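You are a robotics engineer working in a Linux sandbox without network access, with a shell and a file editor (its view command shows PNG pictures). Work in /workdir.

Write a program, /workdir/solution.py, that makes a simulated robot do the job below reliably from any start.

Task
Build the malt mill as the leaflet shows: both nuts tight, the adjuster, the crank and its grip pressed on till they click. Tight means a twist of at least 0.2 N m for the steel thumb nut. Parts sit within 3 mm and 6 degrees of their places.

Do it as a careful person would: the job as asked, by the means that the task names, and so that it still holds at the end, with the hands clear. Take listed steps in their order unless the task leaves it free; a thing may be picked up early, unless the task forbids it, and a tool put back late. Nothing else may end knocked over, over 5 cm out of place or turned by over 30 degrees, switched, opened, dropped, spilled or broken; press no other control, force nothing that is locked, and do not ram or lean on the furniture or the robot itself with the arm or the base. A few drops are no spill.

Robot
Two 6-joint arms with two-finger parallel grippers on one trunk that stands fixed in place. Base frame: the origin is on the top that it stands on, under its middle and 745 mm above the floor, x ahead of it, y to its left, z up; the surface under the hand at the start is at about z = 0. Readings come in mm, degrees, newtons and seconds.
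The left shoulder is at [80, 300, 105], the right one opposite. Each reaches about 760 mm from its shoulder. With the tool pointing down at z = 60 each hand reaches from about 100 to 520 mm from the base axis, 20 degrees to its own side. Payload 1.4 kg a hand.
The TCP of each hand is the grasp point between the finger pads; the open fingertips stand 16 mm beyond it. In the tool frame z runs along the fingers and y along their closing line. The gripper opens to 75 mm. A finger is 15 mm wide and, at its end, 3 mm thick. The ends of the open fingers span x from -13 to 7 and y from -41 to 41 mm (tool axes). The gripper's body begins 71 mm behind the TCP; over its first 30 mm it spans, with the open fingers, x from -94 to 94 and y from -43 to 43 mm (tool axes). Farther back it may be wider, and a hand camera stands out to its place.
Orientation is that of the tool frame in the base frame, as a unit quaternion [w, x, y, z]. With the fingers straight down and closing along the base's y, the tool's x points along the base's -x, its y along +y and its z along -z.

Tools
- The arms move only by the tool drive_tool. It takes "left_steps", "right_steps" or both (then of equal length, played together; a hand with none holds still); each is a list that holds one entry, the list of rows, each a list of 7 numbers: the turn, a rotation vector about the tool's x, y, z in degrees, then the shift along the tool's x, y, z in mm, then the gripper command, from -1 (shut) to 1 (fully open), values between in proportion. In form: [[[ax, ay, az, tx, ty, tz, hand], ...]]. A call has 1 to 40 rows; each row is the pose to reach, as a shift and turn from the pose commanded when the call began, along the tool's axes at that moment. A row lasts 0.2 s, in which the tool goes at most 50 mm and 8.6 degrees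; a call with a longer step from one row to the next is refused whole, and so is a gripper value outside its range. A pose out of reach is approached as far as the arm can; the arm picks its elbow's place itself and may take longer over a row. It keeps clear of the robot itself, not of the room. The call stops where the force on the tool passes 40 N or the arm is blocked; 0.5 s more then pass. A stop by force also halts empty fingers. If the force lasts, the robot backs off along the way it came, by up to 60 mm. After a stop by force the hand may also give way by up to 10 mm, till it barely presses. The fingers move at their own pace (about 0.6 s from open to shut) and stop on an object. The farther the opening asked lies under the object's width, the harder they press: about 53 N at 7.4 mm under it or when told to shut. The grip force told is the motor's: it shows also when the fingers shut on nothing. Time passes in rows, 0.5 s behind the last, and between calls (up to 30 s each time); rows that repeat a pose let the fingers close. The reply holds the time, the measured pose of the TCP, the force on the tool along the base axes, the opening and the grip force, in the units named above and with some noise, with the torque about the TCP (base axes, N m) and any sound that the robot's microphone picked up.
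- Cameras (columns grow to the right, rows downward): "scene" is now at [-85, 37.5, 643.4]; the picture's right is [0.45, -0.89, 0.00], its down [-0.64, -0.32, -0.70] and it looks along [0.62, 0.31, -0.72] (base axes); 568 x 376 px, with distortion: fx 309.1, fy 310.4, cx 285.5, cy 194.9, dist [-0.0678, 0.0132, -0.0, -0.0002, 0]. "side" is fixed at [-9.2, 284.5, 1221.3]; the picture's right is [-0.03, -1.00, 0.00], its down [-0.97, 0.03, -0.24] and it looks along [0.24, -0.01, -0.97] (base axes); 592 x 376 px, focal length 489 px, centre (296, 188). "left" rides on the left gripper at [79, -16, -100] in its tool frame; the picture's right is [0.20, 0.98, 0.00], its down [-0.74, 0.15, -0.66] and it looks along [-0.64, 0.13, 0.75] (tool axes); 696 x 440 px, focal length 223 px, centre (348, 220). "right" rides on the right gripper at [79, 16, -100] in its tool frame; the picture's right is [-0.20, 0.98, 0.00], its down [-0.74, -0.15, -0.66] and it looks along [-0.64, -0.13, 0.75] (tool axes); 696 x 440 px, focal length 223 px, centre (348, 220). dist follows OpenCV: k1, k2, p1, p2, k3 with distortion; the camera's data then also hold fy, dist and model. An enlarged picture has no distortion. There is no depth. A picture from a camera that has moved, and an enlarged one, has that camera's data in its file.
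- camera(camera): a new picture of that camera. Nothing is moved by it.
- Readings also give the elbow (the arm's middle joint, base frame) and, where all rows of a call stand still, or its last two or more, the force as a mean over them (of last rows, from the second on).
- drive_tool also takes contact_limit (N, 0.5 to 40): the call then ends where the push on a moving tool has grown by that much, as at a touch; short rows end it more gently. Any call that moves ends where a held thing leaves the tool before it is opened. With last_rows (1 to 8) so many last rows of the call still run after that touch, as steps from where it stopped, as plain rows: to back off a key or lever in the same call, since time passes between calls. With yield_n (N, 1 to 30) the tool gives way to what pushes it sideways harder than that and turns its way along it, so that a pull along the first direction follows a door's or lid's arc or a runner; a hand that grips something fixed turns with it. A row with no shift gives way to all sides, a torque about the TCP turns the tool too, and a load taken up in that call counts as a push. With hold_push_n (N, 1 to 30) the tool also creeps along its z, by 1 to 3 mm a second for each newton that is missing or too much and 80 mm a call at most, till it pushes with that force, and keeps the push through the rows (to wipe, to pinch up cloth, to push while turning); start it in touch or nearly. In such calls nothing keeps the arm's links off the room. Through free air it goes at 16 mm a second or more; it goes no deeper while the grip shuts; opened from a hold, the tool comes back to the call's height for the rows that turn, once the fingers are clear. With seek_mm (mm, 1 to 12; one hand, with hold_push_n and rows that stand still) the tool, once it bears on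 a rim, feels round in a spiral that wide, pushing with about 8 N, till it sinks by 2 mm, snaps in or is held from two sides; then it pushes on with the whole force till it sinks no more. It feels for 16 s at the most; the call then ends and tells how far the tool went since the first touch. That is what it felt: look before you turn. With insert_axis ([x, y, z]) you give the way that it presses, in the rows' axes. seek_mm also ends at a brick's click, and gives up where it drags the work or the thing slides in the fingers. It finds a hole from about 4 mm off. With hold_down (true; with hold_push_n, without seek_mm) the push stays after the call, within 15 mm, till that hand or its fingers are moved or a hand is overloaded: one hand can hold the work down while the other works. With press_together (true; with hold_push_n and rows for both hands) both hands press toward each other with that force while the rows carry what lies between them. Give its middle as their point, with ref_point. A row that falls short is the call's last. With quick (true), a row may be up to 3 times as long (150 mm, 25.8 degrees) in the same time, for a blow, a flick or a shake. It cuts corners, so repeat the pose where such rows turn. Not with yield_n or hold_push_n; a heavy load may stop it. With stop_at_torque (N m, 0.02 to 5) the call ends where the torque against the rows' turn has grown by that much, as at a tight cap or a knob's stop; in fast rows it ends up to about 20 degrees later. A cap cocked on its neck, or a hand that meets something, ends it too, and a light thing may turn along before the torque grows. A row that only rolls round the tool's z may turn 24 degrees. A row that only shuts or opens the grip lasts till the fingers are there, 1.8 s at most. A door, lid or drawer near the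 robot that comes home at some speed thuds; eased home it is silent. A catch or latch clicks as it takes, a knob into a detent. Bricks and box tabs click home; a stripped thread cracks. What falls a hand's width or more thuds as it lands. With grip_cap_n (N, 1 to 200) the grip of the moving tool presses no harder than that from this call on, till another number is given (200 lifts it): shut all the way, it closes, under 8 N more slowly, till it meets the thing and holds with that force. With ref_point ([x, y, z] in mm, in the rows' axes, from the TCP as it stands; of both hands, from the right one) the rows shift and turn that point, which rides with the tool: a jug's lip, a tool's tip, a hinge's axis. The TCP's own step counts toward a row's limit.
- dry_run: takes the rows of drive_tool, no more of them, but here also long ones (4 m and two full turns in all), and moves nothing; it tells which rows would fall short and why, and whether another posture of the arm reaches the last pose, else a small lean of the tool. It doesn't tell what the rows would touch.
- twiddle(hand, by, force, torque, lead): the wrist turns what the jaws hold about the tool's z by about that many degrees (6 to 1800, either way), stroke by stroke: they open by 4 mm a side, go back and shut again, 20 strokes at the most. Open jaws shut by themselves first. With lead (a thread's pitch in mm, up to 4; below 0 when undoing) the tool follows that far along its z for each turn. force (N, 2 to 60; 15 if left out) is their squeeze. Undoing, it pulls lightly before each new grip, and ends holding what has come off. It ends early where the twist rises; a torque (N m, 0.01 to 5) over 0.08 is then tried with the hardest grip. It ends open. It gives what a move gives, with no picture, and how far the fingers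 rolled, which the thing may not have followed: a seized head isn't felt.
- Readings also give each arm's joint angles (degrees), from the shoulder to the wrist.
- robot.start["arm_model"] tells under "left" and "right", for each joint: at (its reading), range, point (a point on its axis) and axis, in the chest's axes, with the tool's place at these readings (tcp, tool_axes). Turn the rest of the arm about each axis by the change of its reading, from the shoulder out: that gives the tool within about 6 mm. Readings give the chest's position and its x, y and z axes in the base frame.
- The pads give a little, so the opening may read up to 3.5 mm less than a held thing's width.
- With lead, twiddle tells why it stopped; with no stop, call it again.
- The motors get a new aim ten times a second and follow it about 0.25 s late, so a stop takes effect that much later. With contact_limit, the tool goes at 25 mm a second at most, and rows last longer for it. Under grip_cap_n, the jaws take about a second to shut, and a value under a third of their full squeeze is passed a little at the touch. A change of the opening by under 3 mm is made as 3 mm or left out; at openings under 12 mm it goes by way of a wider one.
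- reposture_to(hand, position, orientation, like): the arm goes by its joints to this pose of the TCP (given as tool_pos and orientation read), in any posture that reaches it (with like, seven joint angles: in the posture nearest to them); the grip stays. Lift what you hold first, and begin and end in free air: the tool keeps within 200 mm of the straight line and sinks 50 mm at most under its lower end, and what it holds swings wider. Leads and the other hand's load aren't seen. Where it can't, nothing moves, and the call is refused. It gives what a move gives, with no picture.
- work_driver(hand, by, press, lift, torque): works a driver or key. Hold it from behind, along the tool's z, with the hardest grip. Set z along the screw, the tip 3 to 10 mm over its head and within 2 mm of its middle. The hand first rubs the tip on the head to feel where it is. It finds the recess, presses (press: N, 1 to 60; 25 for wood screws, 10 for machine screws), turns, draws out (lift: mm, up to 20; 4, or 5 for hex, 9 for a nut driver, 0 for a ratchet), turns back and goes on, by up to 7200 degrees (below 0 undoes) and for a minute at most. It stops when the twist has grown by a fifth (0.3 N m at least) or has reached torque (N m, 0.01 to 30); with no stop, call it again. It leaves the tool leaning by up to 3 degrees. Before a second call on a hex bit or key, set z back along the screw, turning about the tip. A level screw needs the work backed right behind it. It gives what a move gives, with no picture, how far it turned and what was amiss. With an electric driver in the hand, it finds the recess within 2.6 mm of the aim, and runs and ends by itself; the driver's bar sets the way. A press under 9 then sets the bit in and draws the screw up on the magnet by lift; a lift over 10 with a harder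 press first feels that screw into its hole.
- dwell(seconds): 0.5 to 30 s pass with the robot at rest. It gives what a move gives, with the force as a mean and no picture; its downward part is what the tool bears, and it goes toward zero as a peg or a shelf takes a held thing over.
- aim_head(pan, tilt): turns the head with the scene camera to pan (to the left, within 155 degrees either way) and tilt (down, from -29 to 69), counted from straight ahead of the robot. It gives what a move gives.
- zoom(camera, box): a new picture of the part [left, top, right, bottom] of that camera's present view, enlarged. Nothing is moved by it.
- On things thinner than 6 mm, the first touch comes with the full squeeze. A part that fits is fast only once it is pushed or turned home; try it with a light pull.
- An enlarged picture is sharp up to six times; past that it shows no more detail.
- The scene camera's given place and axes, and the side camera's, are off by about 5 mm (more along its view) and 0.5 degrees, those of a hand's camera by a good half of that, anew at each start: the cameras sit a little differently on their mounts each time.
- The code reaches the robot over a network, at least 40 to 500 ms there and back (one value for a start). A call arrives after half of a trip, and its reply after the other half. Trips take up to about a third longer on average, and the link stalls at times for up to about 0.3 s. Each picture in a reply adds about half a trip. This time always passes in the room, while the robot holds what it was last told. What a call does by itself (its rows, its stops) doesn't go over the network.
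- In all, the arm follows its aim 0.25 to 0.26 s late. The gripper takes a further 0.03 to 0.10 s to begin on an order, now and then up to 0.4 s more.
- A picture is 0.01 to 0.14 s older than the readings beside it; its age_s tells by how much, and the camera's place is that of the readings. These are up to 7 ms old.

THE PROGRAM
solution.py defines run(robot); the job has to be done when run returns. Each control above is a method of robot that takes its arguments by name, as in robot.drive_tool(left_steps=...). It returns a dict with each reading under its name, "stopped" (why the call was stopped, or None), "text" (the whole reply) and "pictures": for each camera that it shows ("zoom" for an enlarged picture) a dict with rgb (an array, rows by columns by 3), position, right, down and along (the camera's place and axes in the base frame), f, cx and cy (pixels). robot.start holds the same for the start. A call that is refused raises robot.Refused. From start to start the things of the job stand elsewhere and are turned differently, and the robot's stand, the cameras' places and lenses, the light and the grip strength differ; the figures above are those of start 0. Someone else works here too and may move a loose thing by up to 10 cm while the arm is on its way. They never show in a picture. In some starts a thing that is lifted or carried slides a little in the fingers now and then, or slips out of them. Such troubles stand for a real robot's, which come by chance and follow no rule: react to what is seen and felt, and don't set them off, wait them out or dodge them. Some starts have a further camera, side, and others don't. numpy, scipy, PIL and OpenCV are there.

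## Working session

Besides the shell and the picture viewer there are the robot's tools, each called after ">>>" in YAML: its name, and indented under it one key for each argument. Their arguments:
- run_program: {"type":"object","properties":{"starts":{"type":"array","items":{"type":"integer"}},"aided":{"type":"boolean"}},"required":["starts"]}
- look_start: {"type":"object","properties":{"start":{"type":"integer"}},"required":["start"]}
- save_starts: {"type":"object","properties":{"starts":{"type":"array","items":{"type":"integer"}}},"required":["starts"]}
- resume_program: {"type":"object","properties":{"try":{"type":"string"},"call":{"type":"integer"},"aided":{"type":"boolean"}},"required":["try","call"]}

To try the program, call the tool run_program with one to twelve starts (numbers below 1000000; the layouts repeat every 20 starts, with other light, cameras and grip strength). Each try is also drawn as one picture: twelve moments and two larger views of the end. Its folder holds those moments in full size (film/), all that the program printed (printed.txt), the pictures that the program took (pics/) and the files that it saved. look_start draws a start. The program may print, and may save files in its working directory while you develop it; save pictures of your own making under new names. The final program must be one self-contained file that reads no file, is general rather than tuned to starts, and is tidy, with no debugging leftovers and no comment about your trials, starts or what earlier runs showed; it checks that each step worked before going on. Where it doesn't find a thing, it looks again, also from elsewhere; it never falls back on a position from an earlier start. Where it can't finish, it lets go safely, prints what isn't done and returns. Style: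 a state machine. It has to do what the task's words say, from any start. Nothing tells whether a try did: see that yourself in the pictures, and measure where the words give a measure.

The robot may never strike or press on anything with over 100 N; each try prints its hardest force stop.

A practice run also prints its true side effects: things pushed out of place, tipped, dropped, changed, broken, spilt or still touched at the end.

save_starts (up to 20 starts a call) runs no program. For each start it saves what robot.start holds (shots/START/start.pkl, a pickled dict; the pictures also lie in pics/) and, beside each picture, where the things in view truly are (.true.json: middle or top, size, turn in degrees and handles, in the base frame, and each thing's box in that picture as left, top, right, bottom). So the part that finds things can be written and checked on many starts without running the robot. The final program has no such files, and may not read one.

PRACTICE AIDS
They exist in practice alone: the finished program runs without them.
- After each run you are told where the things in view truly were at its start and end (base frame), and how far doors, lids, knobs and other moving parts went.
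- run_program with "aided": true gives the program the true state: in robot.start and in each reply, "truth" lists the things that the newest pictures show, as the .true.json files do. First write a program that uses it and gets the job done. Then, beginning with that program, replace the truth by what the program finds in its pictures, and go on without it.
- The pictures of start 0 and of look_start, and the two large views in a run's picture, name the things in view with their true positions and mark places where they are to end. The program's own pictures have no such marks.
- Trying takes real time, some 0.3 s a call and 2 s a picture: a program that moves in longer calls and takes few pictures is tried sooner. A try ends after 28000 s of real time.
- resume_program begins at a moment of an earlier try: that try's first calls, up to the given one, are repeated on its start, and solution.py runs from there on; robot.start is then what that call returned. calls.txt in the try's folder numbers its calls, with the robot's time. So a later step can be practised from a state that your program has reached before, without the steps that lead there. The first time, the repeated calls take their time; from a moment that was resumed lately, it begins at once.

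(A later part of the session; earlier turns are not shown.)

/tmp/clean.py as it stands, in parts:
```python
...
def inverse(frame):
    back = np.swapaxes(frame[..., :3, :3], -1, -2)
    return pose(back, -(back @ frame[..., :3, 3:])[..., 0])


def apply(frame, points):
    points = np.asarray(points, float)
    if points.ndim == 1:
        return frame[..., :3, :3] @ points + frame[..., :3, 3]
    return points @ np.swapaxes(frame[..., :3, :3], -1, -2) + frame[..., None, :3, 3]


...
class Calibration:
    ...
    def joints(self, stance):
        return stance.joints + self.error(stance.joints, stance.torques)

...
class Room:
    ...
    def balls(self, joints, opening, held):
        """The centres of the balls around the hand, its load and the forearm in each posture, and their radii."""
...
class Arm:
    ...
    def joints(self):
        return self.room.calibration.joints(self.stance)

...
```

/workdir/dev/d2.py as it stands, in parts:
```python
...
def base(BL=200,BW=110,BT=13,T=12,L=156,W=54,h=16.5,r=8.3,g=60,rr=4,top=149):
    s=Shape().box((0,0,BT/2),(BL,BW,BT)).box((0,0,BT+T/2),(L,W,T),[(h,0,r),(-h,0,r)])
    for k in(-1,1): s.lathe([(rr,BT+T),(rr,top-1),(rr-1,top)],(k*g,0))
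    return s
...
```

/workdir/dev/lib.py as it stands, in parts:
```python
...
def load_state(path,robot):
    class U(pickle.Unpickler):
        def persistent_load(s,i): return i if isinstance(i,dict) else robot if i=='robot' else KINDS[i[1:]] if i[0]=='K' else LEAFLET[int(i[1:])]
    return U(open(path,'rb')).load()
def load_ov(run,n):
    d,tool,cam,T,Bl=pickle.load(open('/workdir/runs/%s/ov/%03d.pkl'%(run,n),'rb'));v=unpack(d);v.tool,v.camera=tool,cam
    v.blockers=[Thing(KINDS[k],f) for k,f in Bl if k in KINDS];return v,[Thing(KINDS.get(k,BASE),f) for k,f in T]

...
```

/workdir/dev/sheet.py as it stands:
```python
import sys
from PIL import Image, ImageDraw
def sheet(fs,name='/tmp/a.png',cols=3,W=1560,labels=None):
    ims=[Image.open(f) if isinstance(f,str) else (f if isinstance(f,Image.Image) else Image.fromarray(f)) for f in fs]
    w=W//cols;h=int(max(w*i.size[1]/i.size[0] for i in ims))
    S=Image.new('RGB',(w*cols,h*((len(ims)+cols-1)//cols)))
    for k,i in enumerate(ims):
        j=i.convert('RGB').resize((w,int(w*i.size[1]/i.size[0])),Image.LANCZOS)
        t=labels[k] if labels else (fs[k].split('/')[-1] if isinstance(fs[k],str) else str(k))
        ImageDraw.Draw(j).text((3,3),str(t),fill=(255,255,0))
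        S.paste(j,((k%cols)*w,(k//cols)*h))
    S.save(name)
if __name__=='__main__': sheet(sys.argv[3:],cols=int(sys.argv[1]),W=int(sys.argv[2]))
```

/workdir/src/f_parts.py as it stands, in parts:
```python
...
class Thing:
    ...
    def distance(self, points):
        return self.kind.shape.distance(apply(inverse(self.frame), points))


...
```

View /tmp/a.png

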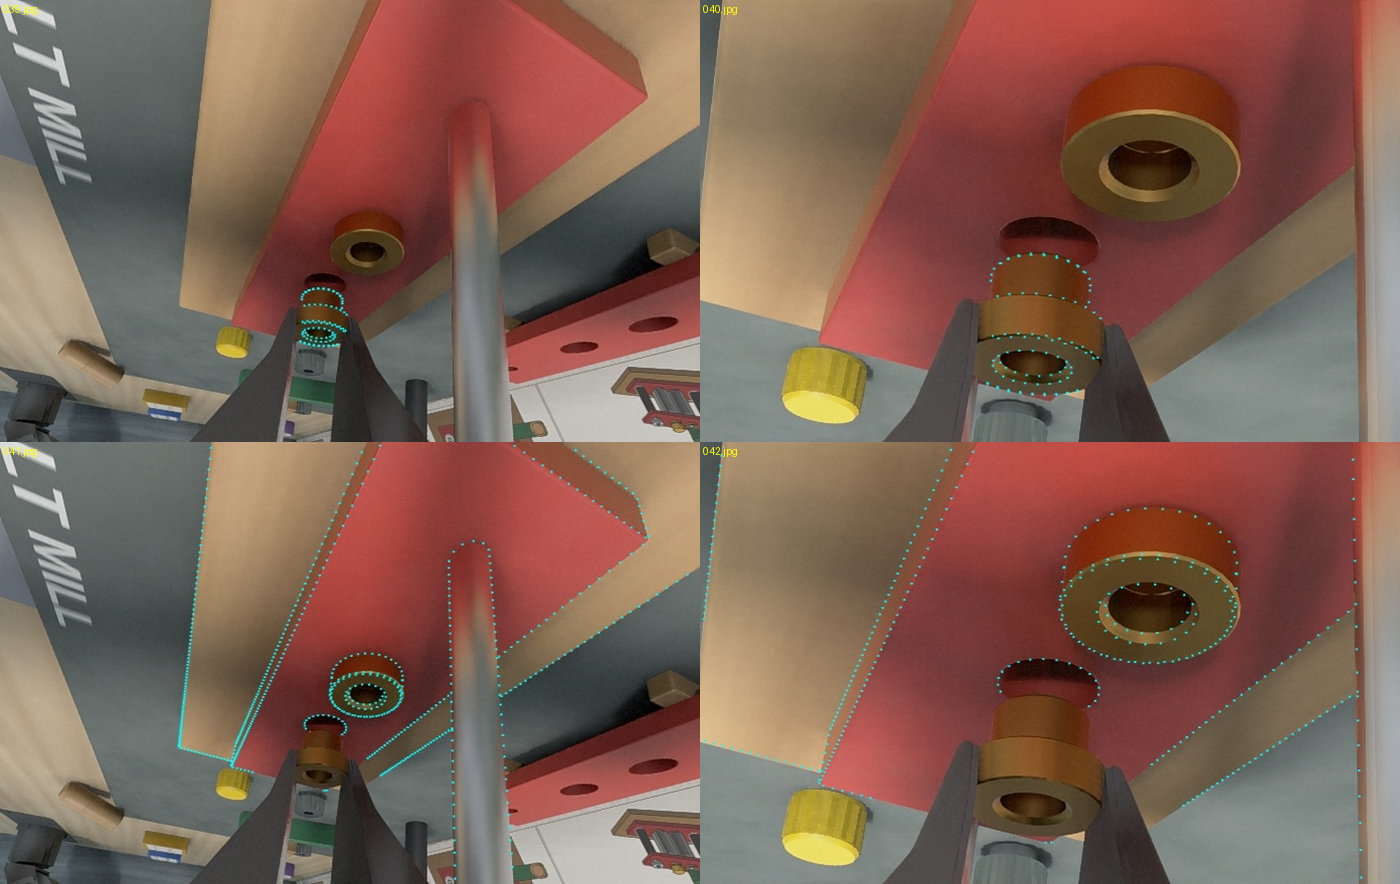

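```bash
cd /workdir/runs/032_start431; python ../../dev/sheet.py 2 1400 ov/063.jpg ov/064.jpg ov/067.jpg ov/071.jpg; cd ../../dev; cat > t30.py <<'E'
from lib import *
b=load_state('/workdir/runs/032_start431/states/258.pkl',None);room=b.room
for n in (61,65,69):
    v,T=load_ov('032_start431',n);q=room.calibration.joints(v.stance)
    c,r,_=room.balls(q[None],21,room.held);d=b.mill.base.distance(c[0])-r
    print(n,q.round(1),[(round(d[i],1),apply(inverse(v.tool),c[0,i]).round().tolist(),r[i].round(),apply(inverse(b.mill.base.frame),c[0,i]).round().tolist()) for i in np.argsort(d)[:200] if r[i]>10][:5])
print(room.calibration.errors.round(2))
E
python t30.py; ls ../runs/032_start431/film
```

```text
61 [ 31.   14.5 118.7  60.9 126.9 -67. ] [(np.float64(0.8), [-4.0, 22.0, -47.0], np.float64(12.0), [-66.0, -15.0, 61.0]), (np.float64(4.1), [-0.0, -0.0, 14.0], np.float64(13.0), [-20.0, -3.0, 17.0]), (np.float64(4.1), [-6.0, 23.0, -60.0], np.float64(13.0), [-75.0, -14.0, 70.0]), (np.float64(5.7), [-19.0, 22.0, -47.0], np.float64(12.0), [-77.0, -13.0, 52.0]), (np.float64(6.6), [-2.0, -0.0, -81.0], np.float64(13.0), [-81.0, 11.0, 89.0])]
65 [ 30.7  11.2 123.6  56.6 127.8 -69. ] [(np.float64(-8.6), [-4.0, 22.0, -47.0], np.float64(12.0), [-59.0, -7.0, 58.0]), (np.float64(-7.3), [-6.0, 23.0, -60.0], np.float64(13.0), [-68.0, -6.0, 68.0]), (np.float64(-5.1), [-19.0, 22.0, -47.0], np.float64(12.0), [-70.0, -5.0, 49.0]), (np.float64(-0.0), [-2.0, 17.0, -81.0], np.float64(13.0), [-77.0, 4.0, 86.0]), (np.float64(0.8), [-0.0, -0.0, 14.0], np.float64(13.0), [-13.0, 3.0, 13.0])]
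69 [ 31.7  13.7 121.2  60.1 127.7 -67. ] [(np.float64(-7.4), [-5.0, 22.0, -47.0], np.float64(12.0), [-64.0, -7.0, 57.0]), (np.float64(-2.1), [-6.0, 23.0, -60.0], np.float64(13.0), [-73.0, -6.0, 67.0]), (np.float64(-0.3), [-19.0, 22.0, -47.0], np.float64(12.0), [-75.0, -5.0, 48.0]), (np.float64(1.4), [-0.0, -0.0, 14.0], np.float64(13.0), [-17.0, 5.0, 14.0]), (np.float64(5.3), [2.0, -0.0, 11.0], np.float64(12.0), [-17.0, 5.0, 18.0])]
[[ 0.   -0.26  0.28 -5.4  -1.84 -0.37]
 [ 0.    0.03  0.02  0.29  0.58  0.6 ]
 [ 0.    0.17  0.    0.17  0.18  0.  ]
 [ 0.14  0.01 -0.03 -0.02  0.21  0.01]]
00_0s.png
01_68s.png
02_128s.png
03_260s.png
04_417s.png
05_652s.png
06_901s.png
07_1174s.png
08_1456s.png
09_1796s.png
10_2210s.png
11_2648s.png
```

View /tmp/a.png

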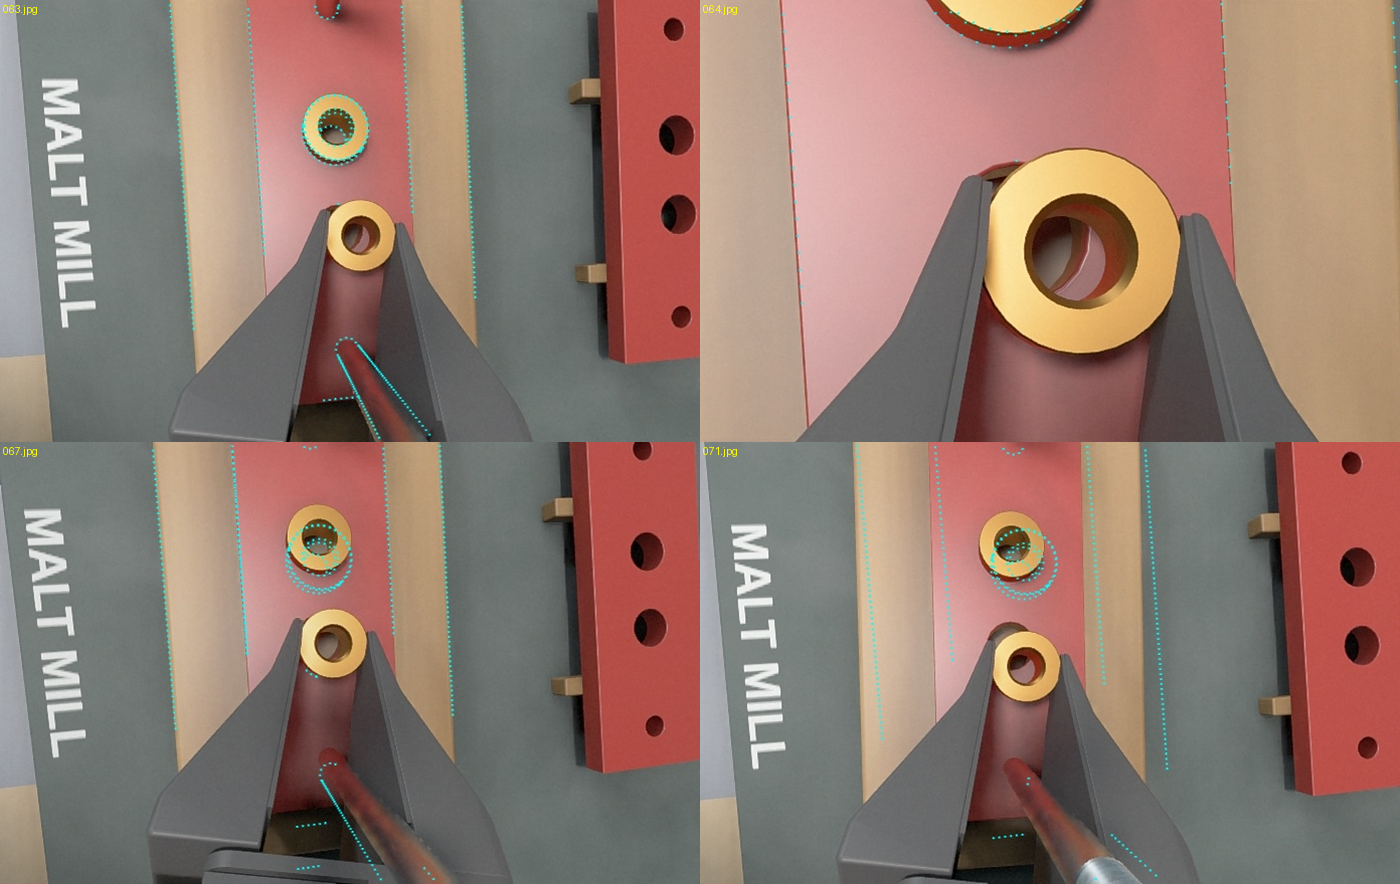

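```bash
cd /workdir; cat src/k_plan.py
```

```text
# ---------------------------------------------------------------- choosing grasps

FINGER_FACE = np.array([[1, 0, 6.5], [0, 1, 16], [-0.85, 0.53, 13.9], [0, -1, 14]])  # a x + b z <= c
LIFT = 25.0
PAD_POINTS = np.array([[0, 0, 13], [-0.5, 0, 10], [-1.5, 0, 6], [-3, 0, 0]])


@dataclass
class Grasp:
    frame: np.ndarray  # the tool in the part's frame
    width: float
    flaw: float


@cache
def grasps_of(kind):
    """The grasps that hold a part, each with a figure for how poorly."""
    grasps = []
    for band in kind.bands:
        heights = np.linspace(band.low + 2, band.high - 2, int(np.sqrt(band.high - band.low)) + 2)
        height, tilt, point, side = grid(heights, np.arange(-180, 180, 10), range(len(PAD_POINTS)),
                                         [0] if kind.is_round else [0, 180])
        frames = turn(2, side) @ shift(np.outer(height, UP)) @ turn(1, 180 + tilt) @ shift(-PAD_POINTS[point])
        along = np.arange(band.low + 0.25, band.high, 0.5)
        touch = np.all(apply(inverse(frames), np.outer(along, UP))[..., ::2] @ FINGER_FACE[:, :2].T < FINGER_FACE[:, 2], -1)
        chord = touch.sum(1) / 2 + 0.1
        lever = length(apply(band.frame, np.outer(touch @ along / (2 * chord), UP)) - kind.centre)
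        wrench = kind.weight * lever / chord / 3
        flaws = 25 / chord + wrench + 0.15 * np.maximum(PAD_POINTS[point, 2] - 6, 0)
        frames, finger = band.frame @ frames, FINGER_BALLS + [0, band.width / 2 + 0.5, 0, 0]
        balls = np.concatenate([finger, finger * [1, -1, 1, 1], HAND_BALLS + [0, 0, 0, 3], [[*CAMERA_MOUNT[:3, 3], 32]]])
        free = np.all(kind.shape.distance(apply(frames, balls[:, :3])) > balls[:, 3], 1)
        grasps += [Grasp(frames[i], band.width, flaws[i]) for i in np.flatnonzero(free & (chord > 4.5) & (wrench < 7))]
    return grasps


@dataclass(eq=False)
class Spot:
    """Where a part is taken or left: poses that are all as good, its way up from there, and how hard it is pressed.

    So that the wrist reaches that high, the part may lean about an axis: a little on the spot, more higher up.
    """
    frames: np.ndarray
    rise: float
    push: float = 0.0
    leans: tuple = (0, 0)
    axis: np.ndarray = field(default_factory=UP.copy)

    def lift(self, height):
        """The move that takes the part this far up its way."""
        origin, lean = self.frames[0, :3, 3], np.interp(height, (20, 31), self.leans)
        return from_twist(np.r_[lean * self.axis, origin + height * UP]) @ shift(-origin)


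def alike(thing, step=12):
    """The poses in which a part is the same as in its own."""
    kind, frames = thing.kind, thing.frame[None]
    if kind.reversible:
        frames = np.concatenate([frames, frames @ shift(kind.centre) @ turn(0, 180) @ shift(np.negative(kind.centre))])
    turns = spins(step if kind.is_round else 180 if kind is PLATE else 360)
    return (frames[:, None] @ turns).reshape(-1, 4, 4)


def backing_way(tools):
    """The way in which open fingers leave a part: between upwards and backwards, but not sideways."""
    across = tools[..., :3, 1]
    return unit(unit(UP - across * across[..., 2:]) - tools[..., :3, 2])


def strain(calibration, tools, push=0.0):
    """The posture for each pose of the tool, and how awkward it is; infinite where the joints do not get there."""
    joints = calibration.solve(tools)
    room = joint_room(joints - calibration.errors[0])
    if push:
        room[room > 0] = np.minimum(room[room > 0], joint_room(calibration.command(joints[room > 0], Load(push * UP))))
    return joints, np.where(room > 2, 12 / np.maximum(room, 2), np.inf)


def hardships(room, spot, grasps, others, slack):
    """For each grasp, how hard it is at its best on the spot, and the part's pose for that."""
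    upright = spot.frames[None] @ np.array([grasp.frame for grasp in grasps])[:, None]
    tools = spot.lift(0) @ upright
    stages = [tools, shift(25 * backing_way(tools)) @ tools]
    stages += [spot.lift(height) @ upright for height in np.linspace(spot.rise, 20, max(round(spot.rise / 18), 1))]
    postures, costs = zip(*[strain(room.calibration, stage, spot.push * (stage is tools)) for stage in stages])
    costs, widths = np.max(costs, 0), np.array([grasp.width for grasp in grasps])
    costs[apply(tools, HAND_BALLS[::4, :3])[..., 2].min(-1) < 12] = np.inf
    worst = np.zeros(costs.shape)
    for joints in postures:
        for width in set(widths):
            rows, columns = np.nonzero(np.isfinite(costs + worst) & (widths == width)[:, None])
            for first in range(0, len(rows), 500):
                some = rows[first:first + 500], columns[first:first + 500]
                gaps = room.gaps(joints[some], width + 2 * slack, things=others).min(1)
                worst[some] = np.maximum(worst[some], np.where(gaps > 0.8, 10 / (np.abs(gaps) + 1), np.inf))
    if spot.push > 15:  # a hard push wants the fingers on the part's axis, and the camera looking down at its seat
        costs += 0.3 * length(np.array([grasp.frame[:2, 3] for grasp in grasps]))[:, None]
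        costs += 20 * np.maximum(tools[..., 2, :3] @ DEEP + 0.1, 0)
    costs += worst + np.maximum(np.sum(tools[..., :3, :3] * room.dislike, (-1, -2)), 0)
    return costs.min(1), spot.frames[costs.argmin(1)]


@dataclass
class Plan:
    """How a part is moved: the grasp, how wide the fingers open, its poses before and after, and its way up."""
    cost: float
    grasp: Grasp
    opening: float
    source: np.ndarray
    target: np.ndarray
    spot: Spot
    rise: float = LIFT


def free_place(room, bench, part):
    """The place on the mat with most room around it, well within the arm's reach."""
    x, y = grid(np.arange(-100, 81, 20), np.arange(-300, 301, 20))
    places = apply(bench.frame, np.c_[x, y, np.full(len(x), MAT_TOP)])
    spaces = [thing.distance(places + 5 * UP) for thing in room.things if thing not in (part, bench)]
    spaces += [length(places - apply(bench.frame, fixture)) - 30 for fixture in (*STANDS, CRANK_REST, (100, 0, MAT_TOP))]
    worth = np.minimum(np.min(spaces, 0), 130) - 0.3 * np.abs(length((places - ARM_FOOT)[:, :2]) - 330)
    return places[worth.argmax()]


def stages_of(room, bench, part):
    """The spots on the mat where a part may be put down."""
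    place, kind = free_place(room, bench, part), part.kind
    return [Spot(alike(Thing(kind, shift(place + UP) @ turn(2, yaw) @ kind.resting(turns)), 90), LIFT)
            for turns in kind.stages for yaw in range(0, 360, 30)]


def anywhere(room, bench, part):
    """All spots on the mat as one."""
    return Spot(np.concatenate([spot.frames for spot in stages_of(room, bench, part)]), LIFT)


def anyhow(room, bench, part):
    """Spots over the mat for a part that keeps its present lean, from touching it to a little above."""
    low = shift([*-part.middle()[:2], -part.skin()[:, 2].min()]) @ part.frame
    return [Spot(shift(free_place(room, bench, part) + height * UP) @ spins(15) @ low, LIFT) for height in (1, 12, 24)]


def plan_move(room, bench, part, goal, rise=LIFT):
    """The first move on a part's easiest way to its goal, which may lead over the mat to grasp it anew, or None."""
    kind, others = part.kind, room.without(part)
    grasps, plans = grasps_of(kind), []
    flaws = np.array([grasp.flaw for grasp in grasps])
    spots = [Spot(alike(part), rise), goal] + stages_of(room, bench, part)
    for slack in (5, 2.5):
        table = []
        for count in (2, len(spots)):
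            table += [hardships(room, spot, grasps, others, slack) for spot in spots[len(table):count]]
            costs = np.array([cost for cost, _ in table])
            moves = costs[:, None] + costs[None] + flaws + 10 / slack
            totals, before = dijkstra(moves.min(-1) + 5 + 2 * kind.weight, indices=1, return_predecessors=True)
            if np.isfinite(totals[0]):
                best, after = moves[0, before[0]].argmin(), before[0]
                plans.append(Plan(totals[0], grasps[best], grasps[best].width + 2 * slack, table[0][1][best],
                                  table[after][1][best], spots[after], rise))
                if totals[0] - 2 * kind.weight < (25 if count == 2 else 55):
                    return plans[-1]
    return min(plans, key=lambda plan: plan.cost, default=None)


def plan_hold(room, part, push):
    """How a part is best held where it is, to press on it."""
    spot, grasps = Spot(alike(part), 5, push), grasps_of(part.kind)
    costs, frames = hardships(room, spot, grasps, room.without(part), 5)
    best = np.argmin(costs + [grasp.flaw for grasp in grasps])
    if not np.isfinite(costs[best]):
        raise Trouble(f"no way to hold the {part.kind.name}")
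    return Plan(costs[best], grasps[best], grasps[best].width + 10, frames[best], frames[best], spot)


def goals_of(step, frame):
    """The spots where the hand may leave the part of a step, whose seat is at the frame; the best first."""
    seat = Thing(step.kind, frame @ shift(step.drop * UP))
    across = unit(np.cross(seat.middle() - ARM_FOOT, UP))
    return [Spot(alike(seat), step.entry - step.drop + 5, step.push, leans, across) for leans in step.leans]


STROKE_OPENING, FINGERTIP = 33.0, np.array([0, 0, 16.0])


def plan_strokes(room, nut, seat):
    """The grasp with which a nut can be turned farthest on its way to its seat, and the first and last angle of that."""
    others, options = room.without(nut), []
    turns = turn(2, np.arange(0, -360, -5))
    for grasp in grasps_of(NUT):
        if grasp.frame[2, 2] < -0.5 and grasp.flaw < 4:
            free = np.ones(len(turns), bool)
            for height in (0, 8):
                joints, costs = strain(room.calibration, seat @ shift(height * UP) @ turns @ grasp.frame)
                free &= costs < 3
                if free.any():
                    free[free] = room.gaps(joints[free], STROKE_OPENING, things=others).min(1) > 3
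            reaches = [np.argmin(np.roll(free, -first)) for first in range(len(free))]
            first, reach = -5.0 * np.argmax(reaches), 5.0 * (max(reaches) - 1)
            options.append((reach - 15 * grasp.flaw + room.random.normal(0, 3), grasp, first, first - reach))
    _, grasp, first, last = max(options, key=lambda option: option[0])
    if first - last < 30:
        raise Trouble("no room to turn the nut")
    return grasp, first, last


def plan_poke(room, points):
    """The pose of the tool in which the shut fingertips press best from above on one of the points."""
    point, yaw, tilt = grid(range(len(points)), np.arange(0, 360, 10), np.arange(-60, 61, 5))
    tools = shift(points[point]) @ turn(2, yaw) @ turn(1, 180 + tilt) @ shift(-FINGERTIP)
    joints, costs = strain(room.calibration, shift(15 * UP) @ tools)
    costs += strain(room.calibration, tools, CLICK_PUSH)[1] + 0.05 * np.abs(tilt)
    usable = np.flatnonzero(np.isfinite(costs))
    gaps = room.gaps(joints[usable], SHUT).min(1)
    if not np.any(gaps > 1):
        raise Trouble("no way to press on the part")
    return tools[usable[np.argmin(costs[usable] + 30 / np.maximum(gaps, 0.1))]]
```

```bash
cd /workdir/dev; cat > s1.py <<'E'
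"""insertion statistics: s1.py RUNGLOB [all]"""
import glob,re,sys,numpy as np
for f in sorted(glob.glob('/workdir/runs/%s/log.txt'%sys.argv[1])):
    cur=None;n=0;mt=0
    for l in open(f,errors='ignore'):
        if l.startswith('PLAN'): plan=l.split(' True')[0].split(' False')[0];cur=[];mt=0
        elif l.startswith('go ') and cur is not None:
            a=[float(x) for x in re.findall(r'-?\d+\.?\d*',l.split('@')[0])];cur.append(a);mt=max(mt,np.hypot(a[4],a[5]))
        elif cur and l.startswith(('STATE SEAT','TROUBLE')):
            att=[];low=None
            for p,a in zip([None]+cur,cur):
                if p and a[0]>p[0]+2 : att.append((p[1],p[2],p[0]+p[9],p[10]))
            a=cur[-1];att.append((a[1],a[2],a[0]+a[9],a[10]));n+=1
            if len(att)>1 or mt>3 or len(sys.argv)>2: print(f.split('/')[-2][-3:],re.sub(r' [\d.]+ [\d.]+ [\d.]+ tilt\S+ z\d+','',plan[5:]),'trim %.1f'%mt,' '.join('(%.1f,%.1f)%.1f/%.0fN'%x for x in att),'TROUBLE' if l[0]=='T' else '')
            cur=None
    print('   ',f.split('/')[-2],n,'insertions')
E
python s1.py '03[02]_*' | cut -c1-330
```

```text
301 11 nut tilt-49/161 z171 trim 2.1 (0.0,0.0)18.9/3N (0.0,0.0)18.5/5N (0.0,0.0)7.2/2N 
301 15 grip tilt59/-17 z244 trim 2.4 (0.0,0.0)32.5/4N (0.0,0.0)32.3/5N (0.0,0.0)0.6/0N 
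    030_start301 16 insertions
302 2 long roller tilt-60/-137 z87 trim 1.9 (0.0,0.0)15.0/-2N (0.0,0.0)1.4/-4N 
302 10 bush tilt-39/-149 z162 trim 3.0 (0.0,0.0)9.3/5N (0.0,0.0)9.3/5N (0.0,0.0)9.4/6N (1.1,0.7)9.5/5N (-1.1,-0.7)8.5/3N (-0.7,1.1)9.5/3N (0.7,-1.1)8.8/4N (2.2,1.3)9.6/6N (-2.2,-1.3)1.3/1N 
302 11 nut tilt-49/162 z171 trim 1.5 (0.0,0.0)20.0/3N (0.0,0.0)20.0/2N (0.0,0.0)18.7/6N (1.2,-0.4)19.9/2N (-1.2,0.4)7.5/2N 
302 15 grip tilt59/-17 z219 trim 2.2 (0.0,0.0)36.6/2N (0.0,0.0)35.2/6N (0.0,0.0)36.2/3N (1.2,-0.4)36.4/2N (-1.2,0.4)34.7/5N (0.4,1.2)36.3/3N (-0.4,-1.2)36.0/2N (2.5,-0.8)36.4/2N (-2.5,0.8)36.2/2N (0.0,0.0)36.2/3N (3.8,-1.2)36.1/2N (-3.8,1.2)36.5/2N (-3.8,1.2)40.2/-0N TROUBLE
    030_start302 17 insertions
304 10 bush tilt-30/-174 z163 trim 1.9 (0.0,0.0)8.8/4N (0.0,0.0)8.7/4N (0.0,0.0)1.4/5N 
304 12 nut tilt-50/-149 z171 trim 0.9 (0.0,0.0)20.0/3N (0.0,0.0)20.1/5N (0.0,0.0)19.5/3N (1.1,0.7)20.5/3N (-1.1,-0.6)7.6/3N 
    030_start304 17 insertions
305 3 short roller tilt-79/150 z138 trim 1.2 (0.0,0.0)12.6/-2N (0.0,0.0)0.2/-3N 
    030_start305 5 insertions
306 9 bush tilt-29/-173 z163 trim 0.9 (0.0,0.0)9.2/5N (0.0,0.0)9.0/4N (0.0,0.0)1.3/3N 
306 11 nut tilt-49/162 z171 trim 1.5 (0.0,0.0)18.4/5N (0.0,0.0)7.4/2N 
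    030_start306 16 insertions
307 1 bush tilt-49/139 z57 trim 0.9 (0.0,0.0)8.5/8N (0.0,0.0)8.6/6N (0.0,0.0)7.6/4N (1.0,-0.9)2.5/6N 
307 2 long roller tilt-80/-137 z138 trim 3.8 (0.0,0.0)1.0/-4N 
307 10 bush tilt-39/-149 z162 trim 3.2 (0.0,0.0)8.7/3N (0.0,0.0)8.5/6N (0.0,0.0)8.4/5N (1.1,0.7)9.2/5N (-1.1,-0.7)1.7/4N 
307 11 nut tilt-49/163 z171 trim 1.2 (0.0,0.0)18.4/3N (0.0,0.0)7.3/1N 
307 15 grip tilt69/-17 z224 trim 1.3 (0.0,0.0)32.8/2N (0.0,0.0)2.6/-0N 
    030_start307 16 insertions
308 2 long roller tilt-70/-137 z139 trim 1.6 (0.0,0.0)14.7/-0N (0.0,0.0)0.8/-4N 
308 10 bush tilt-40/-150 z162 trim 0.6 (0.0,0.0)8.3/4N (0.0,0.0)8.4/5N (0.0,0.0)1.4/5N 
308 11 nut tilt-50/162 z171 trim 0.8 (0.0,0.0)18.5/6N (0.0,0.0)18.4/3N (0.0,0.0)7.4/3N 
308 12 nut tilt-50/-149 z171 trim 1.1 (0.0,0.0)18.5/6N (0.0,0.0)18.4/4N (0.0,0.0)7.5/2N 
    030_start308 15 insertions
    030_start312 10 insertions
425 8 end plate tilt9/89 z145 trim 1.1 (0.0,0.0)28.9/10N (0.0,0.0)8.0/2N (0.0,0.0)1.3/-0N 
    032_start425 16 insertions
428 9 bush tilt-29/-174 z163 trim 1.2 (0.0,0.0)9.7/3N (0.0,0.0)9.2/5N (0.0,0.0)1.2/4N 
428 11 nut tilt-49/161 z171 trim 0.9 (0.0,0.0)20.2/3N (0.0,0.0)7.6/4N 
428 15 grip tilt-49/-146 z219 trim 1.5 (0.0,0.0)10.8/0N (0.0,0.0)35.4/2N (0.0,0.0)8.8/0N 
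    032_start428 16 insertions
431 1 bush tilt-29/101 z60 trim 2.6 (0.0,0.0)8.4/5N (0.0,0.0)8.3/4N (0.0,0.0)8.1/3N (0.3,-1.3)10.0/7N (-0.3,1.3)6.8/7N (1.3,0.3)9.3/3N (-1.3,-0.3)10.1/6N (0.5,-2.5)10.1/4N (-0.5,2.5)9.9/6N (0.0,0.0)9.6/6N (0.8,-3.9)10.2/6N (-0.8,3.9)10.1/6N (-0.8,3.9)12.0/-0N TROUBLE
431 1 bush tilt39/77 z59 trim 17.0 (0.0,0.0)10.9/6N (0.3,1.3)10.2/4N (-0.3,-1.3)10.3/2N (-1.3,0.3)10.3/3N (1.3,-0.3)10.2/3N (0.6,2.5)10.3/3N (-0.6,-2.5)10.3/3N (-0.6,-2.5)11.3/-1N TROUBLE
431 1 bush tilt39/46 z59 trim 1.4 (0.0,0.0)9.8/5N (0.0,0.0)10.4/4N (0.0,0.0)9.3/4N (0.1,1.3)10.4/2N (-0.1,-1.3)9.4/4N (-1.3,0.1)2.0/3N 
431 3 short roller tilt59/46 z142 trim 1.9 (0.0,0.0)13.1/-2N (0.0,0.0)13.0/0N (0.0,0.0)11.1/-4N (1.0,0.8)12.9/-2N (-1.0,-0.8)12.8/-2N (-0.8,1.0)12.8/-0N (0.8,-1.0)12.7/-2N (2.1,1.6)9.9/-4N 
    032_start431 6 insertions
    032_start432 0 insertions
    032_start434 16 insertions
435 1 bush tilt0/-137 z60 trim 0.9 (0.0,0.0)10.1/6N (0.0,0.0)0.9/4N 
435 10 bush tilt-29/-173 z163 trim 3.0 (0.0,0.0)8.4/7N (0.0,0.0)8.4/5N (0.0,0.0)8.4/6N (1.3,0.1)8.8/5N (-1.3,-0.1)0.4/4N 
    032_start435 16 insertions
436 9 bush tilt-30/-174 z163 trim 1.4 (0.0,0.0)9.2/5N (0.0,0.0)1.7/4N 
436 10 bush tilt-30/-174 z163 trim 1.3 (0.0,0.0)8.3/4N (0.0,0.0)0.3/2N 
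436 11 nut tilt-50/161 z171 trim 0.6 (0.0,0.0)18.9/5N (0.0,0.0)18.8/3N (0.0,0.0)7.6/3N 
    032_start436 16 insertions
437 1 bush tilt-29/101 z60 trim 2.6 (0.0,0.0)9.7/6N (0.0,0.0)9.6/6N (0.0,0.0)9.3/6N (0.3,-1.3)9.6/5N (-0.3,1.3)5.5/4N 
437 7 tube tilt-50/-149 z99 trim 2.4 (0.0,0.0)122.6/2N (0.0,0.0)0.6/3N 
437 9 bush tilt-40/162 z162 trim 2.0 (0.0,0.0)9.0/5N (0.0,0.0)1.3/4N 
    032_start437 16 insertions
```

```bash
cd /workdir; sed 's/np.float64//g' runs/032_start435/log.txt | grep -av "^near\|stops so far: [0-9]* @\|^go\|^sight\|^held\|^offset" | cut -c1-220 | awk '/DONE 13/{p=1} p' | head -120
```

```text
DONE 13 adjuster 0.98 1760.80 @936
STATE INSPECT t=1761 cpu=1 @936
study crank crank 0.84 [-1.  1.  0.1 -0.5 -0.5 -1.9] #271 #272 @941
STATE GRASP t=1768 cpu=2 @941
PLAN 14 crank 24.14 22 32 tilt9/90 z37 tilt25/-29 z44 False (0, 0) @941
miss 1.99 [-0.8 -0.3 -0.2] 32.80 @951
shut 21.30 54.80 [-0.6 -0.2 -0.3] @952
lifted [-0.6 -1.3 -5.2] [ 0.7 -0.4 -1.2] @954
STATE PUT_DOWN t=1807 cpu=21 @955
down [1.6 0.8 3.3] 0.30 @960
STATE INSPECT t=1830 cpu=2 @963
study crank crank 0.98 [ 1.1 2.1 1. -0.3 -0.1 -3.7] #278 #279 @968
STATE GRASP t=1839 cpu=2 @968
PLAN 14 crank 11.43 6.80 16.80 tilt-41/-108 z46 tilt-39/179 z213 True (0, 0) @968
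miss 1.66 [ 0. -0.7 -1.3] 16.30 @979
shut 7.00 54.80 [ 0.5 -0.7 -0.9] @980
lifted [-0. -1. -3.3] [ 0.3 -1. -1.3] @982
STATE INSERT t=1859 cpu=2 @983
STATE SEAT t=1878 cpu=1 @995
press 3.00 [-0.9 1.3 0.2] [ 0.7 -0.1 3. ] 1 @996
STATE CHECK t=1887 cpu=0 @1000
top [6.9 3.9 3.8 3.2] [-2.4 -0.1 -0.4 0.6 -1.1 -0.2] #289 @1002
mill 0.49 [ 0.  0.1 -0.2 0.1 -0.5 0.6] #290 @1002
swing -0.37 [-2.8 -0.3 -0.3 0.3 -0.6 -0.3] @1002
gauge crank 0.55 [-4.7 -0.8 -0.6 -0.7 -0.  4. ] #293 @1005
gauge crank 0.50 [-4.4 -1. -0.3 -0.1 0.  3.4] #296 @1008
STATE PRESS t=1902 cpu=2 @1008
press 4.57 [-2. -0.7 -0.5] [-0.9 0.1 4.3] 1 @1013
press 9.14 [-2.7 -0.2 -0.1] [-0.3 -0.5 10.1] 1 @1014
press 13.71 [-3.8 -1.1 -3. ] [-0.9 0.5 12.6] 1 @1015
ROBOT drive_tool heard: snap @1016
press 18.29 [-3.6 -1.1 -3.9] [ 0.3 -1. 18.4] 2 @1016
STATE CHECK t=1919 cpu=0 @1018
top [6.6 4.9 1.8 1.6] [ 1.1 -0.  0.3 0.9 0.9 -2.6] #297 @1020
mill 0.54 [ 0.  0.1 0.2 -0.  0.6 0.6] #298 @1020
swing -0.39 [ 1.5 -0.  0.1 0.9 0.3 -3.8] @1020
gauge crank 0.58 [-0.1 -0.5 0.1 -0.4 0.7 1.6] #301 @1023
gauge crank 0.54 [-0.1 -0.5 0.2 0.  0.5 1.4] #304 @1026
DONE 14 crank 1.44 1933.00 @1026
STATE INSPECT t=1933 cpu=2 @1026
study grip grip 0.85 [-11.2  8.7 -0.9 -3.3  4.1  4.9] #305 #306 @1031
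STATE GRASP t=1942 cpu=1 @1031
PLAN 15 grip 29.71 23 33 tilt-20/150 z35 tilt-19/-29 z36 False (0, 0) @1031
miss 0.34 [-0. -0.1 -0.1] 33.00 @1041
shut 21.00 55.10 [ 0.4 0.1 -0.3] @1042
lifted [ 0.3 0.1 -4.2] [ 0.2 0.1 -0.4] @1044
STATE PUT_DOWN t=1989 cpu=34 @1045
down [2.7 1.1 3.8] 0.00 @1049
STATE INSPECT t=2008 cpu=1 @1052
study grip grip 0.90 [ 0.6 -0.4 -0.1 -0.6 -0.1 -2.3] #312 #313 @1057
STATE GRASP t=2015 cpu=1 @1057
PLAN 15 grip 16.44 23 33 tilt-30/149 z32 tilt59/-18 z219 True (0, 0) @1057
miss 1.21 [0.6 0.4 0.6] 33.00 @1064
shut 20.50 54.40 [0.4 0.2 0.3] @1065
lifted [ 0.1 -0.1 -3.5] [-0.3 -0.2 0.4] @1067
STATE INSERT t=2040 cpu=8 @1068
sway 0.59 [ 1.6 1.7 -0. ] #323 @1074
STATE SEAT t=2068 cpu=1 @1083
press 4.57 [ 0.7 2.7 -1. ] [-0.2 2.  3.8] 2 @1084
press 9.14 [ 1.1 3.7 -2. ] [-0.5 1.  7.8] 2 @1085
press 13.71 [ 0.6 3.9 -1.6] [-0.4 1.2 13.1] 2 @1086
ROBOT drive_tool heard: snap @1087
press 18.29 [-0.2 3.7 -1.8] [ 0.6 2.3 18.1] 3 @1087
straighten -0.52 20 [0.6 1.1 0.2] [ 0.7 -1.3 -1. ] [-1.4 0.2 -0.7] @1089
straighten 0.10 20 [0.6 1.1 0.2] [ 0.4 -1. -1. ] [-0.5 0.3 -1.1] @1090
STATE CHECK t=2081 cpu=0 @1093
top [6.5 4.4 4.8 2.5] [-0.2 0.6 1.4 1.1 1.3 0.6] #325 @1095
mill 0.52 [ 0.  0.1 -0.1 0.4 -0.5 0.3] #326 @1095
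swing 0.99 [-0.  0.5 1.5 0.6 1.7 -0.8] @1095
gauge grip 0.59 [-0.8 -0.2 0. -0.4 1.3 1.1] #329 @1098
STATE PRESS t=2088 cpu=1 @1098
miss 0.59 [-0.1 -0.3 -0.1] 32.50 @1107
shut 21.10 54.40 [-0.1 -0.1 -0.4] @1108
STATE SEAT t=2105 cpu=3 @1108
straighten 0.97 20 [ 0.4 3.6 -0.7] [-0.1 -0.1 -0.4] [ 0.1 0.1 -0.7] @1109
straighten 0.42 20 [ 0.4 3.6 -0.7] [-0.6 -1.1 -0.2] [-1.7 1.3 0. ] @1110
straighten -0.08 20 [ 0.4 3.6 -0.7] [-0.3 -0.9 -0.2] [ 0. -0.6 0.5] @1111
STATE CHECK t=2113 cpu=0 @1114
top [3.3 4.1 0.9 1. ] [-0.2 -0.1 -9.4 -0.3 1.6 -0.6] #334 @1116
top [4.4 1.8 2.2 1.8] [ 0.1 -2.  0.  1. -0.8 -0. ] #335 @1118
STATE SURVEY t=2120 cpu=0 @1118
found [('grip', (0.47), [308.0, 410.0, 39.0])] @1129
study grip grip 0.32 [-6.2 9.5 -5.5 10. -4.3 7.7] #336 #337 @1134
found [('grip', (0.31), [330.0, 409.0, 35.0])] @1134
study grip grip 0.14 [-1.5 4.6 -3.4 -8.9 -1.9 2.5] #338 #339 @1139
found [('grip', (0.3), [262.0, 371.0, 59.0])] @1139
study grip grip -0.09 [-0.9 0.5 5.5 18.4 16.5 16. ] #340 #341 @1144
missing ['grip'] @1144
STATE SURVEY t=2185 cpu=25 @1144
found [('grip', (0.4), [225.0, 832.0, 10.0])] @1185
study grip grip 0.05 [  3.7 -46.6 -173.3  68.6  1.7  -8.2] #342 #343 @1190
found [('grip', (0.43), [306.0, 410.0, 57.0])] @1190
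study grip grip 0.19 [ 1.7 0.8 8.7 10.3 0.7 12.6] #344 #345 @1195
found [('grip', (0.63), [306.0, 410.0, 46.0])] @1195
study grip grip 0.25 [ 1.9 -0.4 1.8 -0.  1.5 -7.4] #346 #347 @1200
missing ['grip'] @1200
STATE SURVEY t=2300 cpu=30 @1200
found [('grip', (0.4), [101.0, 229.0, 10.0])] @1241
study grip grip 0.01 [ 9.3 -0.9 172.8 14.2 -64.7 -3.7] #348 #349 @1246
found [('grip', (0.39), [333.0, 409.0, 47.0])] @1246
study grip grip 0.09 [ 85.2 -45.3 145.7 52.  -6.4 -27. ] #350 #351 @1251
found [('grip', (0.43), [137.0, 830.0, 12.0])] @1251
study grip grip 0.02 [ -2.  3.  0.9 24.3  3.7 -11.9] #352 #353 @1256
missing ['grip'] @1256
STATE SURVEY t=2424 cpu=30 @1256
found [('grip', (0.55), [331.0, 410.0, 42.0])] @1294
study grip grip 0.22 [-4.3 6.5 -4.1 -5.2 -0.6 -2.8] #354 #355 @1299
found [('grip', (0.39), [344.0, 249.0, 65.0])] @1299
study grip grip -0.33 [-2. -0.7 12.5 -1.8 7.1 7.2] #356 #357 @1304
found [('grip', (0.41), [542.0, 87.0, 12.0])] @1304
study grip grip 0.20 [ 7.1 4.1 1.8 10.6 0.2 -1.5] #358 #359 @1309
missing ['grip'] @1309
TROUBLE 15 SURVEY Trouble('no grip is to be found')  @1309
STATE RECOVER t=2548 cpu=32 @1309
STATE REGAIN t=2552 cpu=0 @1311
search [5. 5. 5. 5.] #360 @1313
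top [5. 3.3 2.8 3.8] [ -0.6 -0.4 -88.6  1.1 -0.3  3.8] #361 @1315
mill 0.56 [-0.  0.1 0.1 -0.1 0.1 0.5] #362 @1315
swing -88.84 [ -0.7 -0.6 -88.8  0.8 -0.4  4. ] @1315
mill 0.44 [0. 0.1 0.2 0. 0.1 0.2] #363 @1317
```

```bash
cd /workdir/runs/032_start435; python ../../dev/sheet.py 2 1400 ov/325.jpg ov/334.jpg ov/335.jpg ov/361.jpg; cd ..; grep -a "^top\|^swing" 032_*/log.txt | cut -c5-120
```

```text
start425/log.txt:top [4.6 4.3 4.8 3.9] [ 0.3 0.5 15.3 0.6 0.8 1.1] #330 @1177
start425/log.txt:swing 15.04 [ 0.3 0.5 15.8 1.  0.4 1. ] @1177
start425/log.txt:top [5.5 1.8 1.1 1.8] [-0.5 -2.2 -1.2 0.8 -0.9 3.6] #338 @1194
start425/log.txt:swing -0.50 [-0.8 -2.3 -1.  0.3 -0.4 5. ] @1194
start425/log.txt:top [6.7 2.7 0.8 1.3] [-1.1 -0.4 -0.6 0.7 -1.1 2. ] #353 @1228
start425/log.txt:swing -0.59 [-1.3 -0.4 -0.5 0.3 -0.1 3. ] @1228
start425/log.txt:top [6.4 4.6 4.3 1.8] [-0.4 1. -0.4 0.9 -1.8 -1.6] #362 @1259
start425/log.txt:swing -0.97 [-0.6 1.2 -0.3 0.5 -1.2 -0.6] @1259
start425/log.txt:top [6.2 1.7 1.6 1.9] [-0.2 1.1 -0.4 0.4 -1.4 -2.5] #368 @1272
start425/log.txt:swing -1.20 [-0.3 1.2 -0.4 0.7 -1.3 -1.8] @1272
start425/log.txt:top [3.6 1.2 1.5 3. ] [-0.2 1.2 -0.2 -0.7 -1.5 0.9] #386 @1331
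start425/log.txt:top [6. 4.3 4.2 3.8] [-1.2 -0.2 -0.7 -0.4 0.1 2.2] #387 @1333
start425/log.txt:swing -0.42 [-1.4 -0.1 -0.6 -0.3 0.5 2.7] @1333
start428/log.txt:top [7.6 1. 1.4 1.4] [-0.2 -3.6 5.1 2.  2. -5.4] #326 @1247
start428/log.txt:swing 4.87 [ 0.1 -3.3 4.3 0.7 2.1 0.5] @1247
start428/log.txt:top [5. 3.5 1.8 2.7] [-1. -6.9 3.2 3.6 -3.2 5.9] #334 @1266
start428/log.txt:swing 3.37 [-1. -7.2 1.5 0.7 -0.7 5.9] @1266
start428/log.txt:top [3.6 1.3 1.7 1.6] [-1.1 -2.4 0.  1. -0.9 9.7] #367 @1361
start428/log.txt:top [5.6 2.9 3.9 2.1] [-1.3 -0.5 -1.1 -0.6 -0.2 10.1] #368 @1363
start428/log.txt:swing -0.30 [-1.5 -0.6 -1.1 -1.  0.4 9.9] @1363
start434/log.txt:top [5.9 1.3 1.3 3.8] [-1.9 -2.1 -0.3 1.1 -0.2 0.6] #315 @1106
start434/log.txt:swing 1.23 [-1.7 -2.1 0.8 0.3 0.8 2.9] @1106
start434/log.txt:top [5.4 1.6 1.3 2.1] [ 0.6 -1.5 -0.1 0.  0.1 1. ] #323 @1122
start434/log.txt:swing -0.01 [ 0.7 -1.5 -0.4 0.2 0.3 1.7] @1122
start434/log.txt:top [6.8 0.8 1.6 1.3] [-0.  0.6 1.2 1.1 1.9 0.4] #344 @1170
start434/log.txt:swing 0.74 [0. 0.7 1.3 0.6 1.5 0.1] @1170
start435/log.txt:top [6.9 3.9 3.8 3.2] [-2.4 -0.1 -0.4 0.6 -1.1 -0.2] #289 @1002
start435/log.txt:swing -0.37 [-2.8 -0.3 -0.3 0.3 -0.6 -0.3] @1002
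start435/log.txt:top [6.6 4.9 1.8 1.6] [ 1.1 -0.  0.3 0.9 0.9 -2.6] #297 @1020
start435/log.txt:swing -0.39 [ 1.5 -0.  0.1 0.9 0.3 -3.8] @1020
start435/log.txt:top [6.5 4.4 4.8 2.5] [-0.2 0.6 1.4 1.1 1.3 0.6] #325 @1095
start435/log.txt:swing 0.99 [-0.  0.5 1.5 0.6 1.7 -0.8] @1095
start435/log.txt:top [3.3 4.1 0.9 1. ] [-0.2 -0.1 -9.4 -0.3 1.6 -0.6] #334 @1116
start435/log.txt:top [4.4 1.8 2.2 1.8] [ 0.1 -2.  0.  1. -0.8 -0. ] #335 @1118
start435/log.txt:top [5. 3.3 2.8 3.8] [ -0.6 -0.4 -88.6  1.1 -0.3  3.8] #361 @1315
start435/log.txt:swing -88.84 [ -0.7 -0.6 -88.8  0.8 -0.4  4. ] @1315
start435/log.txt:top [6.6 7.1 3.4 4. ] [ -2.5 -2.3 141.5  2.4  1.3 -5.8] #377 @1437
start435/log.txt:swing 141.33 [ -1.8 -2.1 141.5  0.6  0.6  0.4] @1437
start435/log.txt:top [4.2 2. 3.5 1.9] [ 2.  2.1 148.3 -0.2  0.7 -0.1] #387 @1501
start435/log.txt:top [7.2 3.1 1.6 4.4] [ -0.2 -0.4 148.8 -0.9 -1.4  0.9] #388 @1503
start435/log.txt:swing 148.53 [ -0.  -0.2 148.6 -0.9 -1.2 -0.1] @1503
start435/log.txt:top [0.7 0.9 0.9 1. ] [ 1.1 0.5 35.1 0.6 0.2 7.9] #410 @1669
start435/log.txt:top [3. 2.7 2.6 0.8] [ 3.4 -1.3 122.1 -6.1  1.3 12.8] #411 @1671
start435/log.txt:top [5.1 2.4 1.7 1.1] [ -2.  -3.6 123.8 -1.2  4.7 -3.5] #413 @1677
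start435/log.txt:swing 121.62 [ -2.  -4.4 122.  0.5  1.  -5.4] @1677
start435/log.txt:top [3.1 2.1 1.5 0.6] [ -3.4 -3.1 124.5  0.6  2.  -5.5] #435 @1847
start435/log.txt:top [4.1 2.1 2.5 2.6] [ -2.2  2.4 125.1 -2.8 -0.1 -0.6] #436 @1849
start435/log.txt:top [4.1 1.7 1.5 1.7] [ -3.4 -2.7 126.1 -0.7  2.1 -4. ] #438 @1855
start435/log.txt:top [4.1 2.4 1.6 2.2] [ -1.8  0.6 125.1 -3.  -1.1  1.2] #439 @1857
start435/log.txt:top [4.4 1. 2.1 1.1] [-10.5 -3.1 124.7  1.9 -0.1 -0.9] #441 @1863
start435/log.txt:top [4.1 3.3 2.7 3.2] [ -5.7 -0.8 124.5 -1.4 -1.4 -0.9] #442 @1865
start436/log.txt:top [7.7 4.9 4.9 1.6] [ 1. -2.8 0.7 2.6 2.3 3.3] #315 @1124
start436/log.txt:swing 0.20 [ 0.7 -3.1 0.7 2.5 -0.  4.5] @1124
start436/log.txt:top [6.6 1.7 1.8 1.3] [-0. -0.2 0.  1.1 0.8 2.5] #323 @1142
start436/log.txt:swing -0.38 [ 0.1 -0.2 0.  0.8 1.1 1.5] @1142
start436/log.txt:top [6.5 0.9 1. 1.3] [-0.5 -0.8 -0.7 0.2 1.2 1.6] #344 @1194
start436/log.txt:swing -0.41 [-0.9 -1.1 -0.5 0.5 0.9 -0.1] @1194
start437/log.txt:top [6.6 1.7 1.2 1.1] [-3.8 0.7 0.7 1.5 -1.3 1.9] #322 @1133
start437/log.txt:swing 0.21 [-4.3 0.7 0.7 0.6 -0.7 1.7] @1133
start437/log.txt:top [6.9 1.8 3.1 3.8] [ 0.5 0.5 1.1 0.2 0.2 -1.7] #330 @1150
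start437/log.txt:swing 0.20 [ 0.5 0.4 1.  1.2 0. -2. ] @1150
start437/log.txt:top [7. 1.9 1.5 1.9] [-0.  0.5 -0.6 1.5 0.5 0.5] #351 @1196
start437/log.txt:swing -0.65 [ 0.1 0.5 -0.3 0.3 0.9 -1. ] @1196
```

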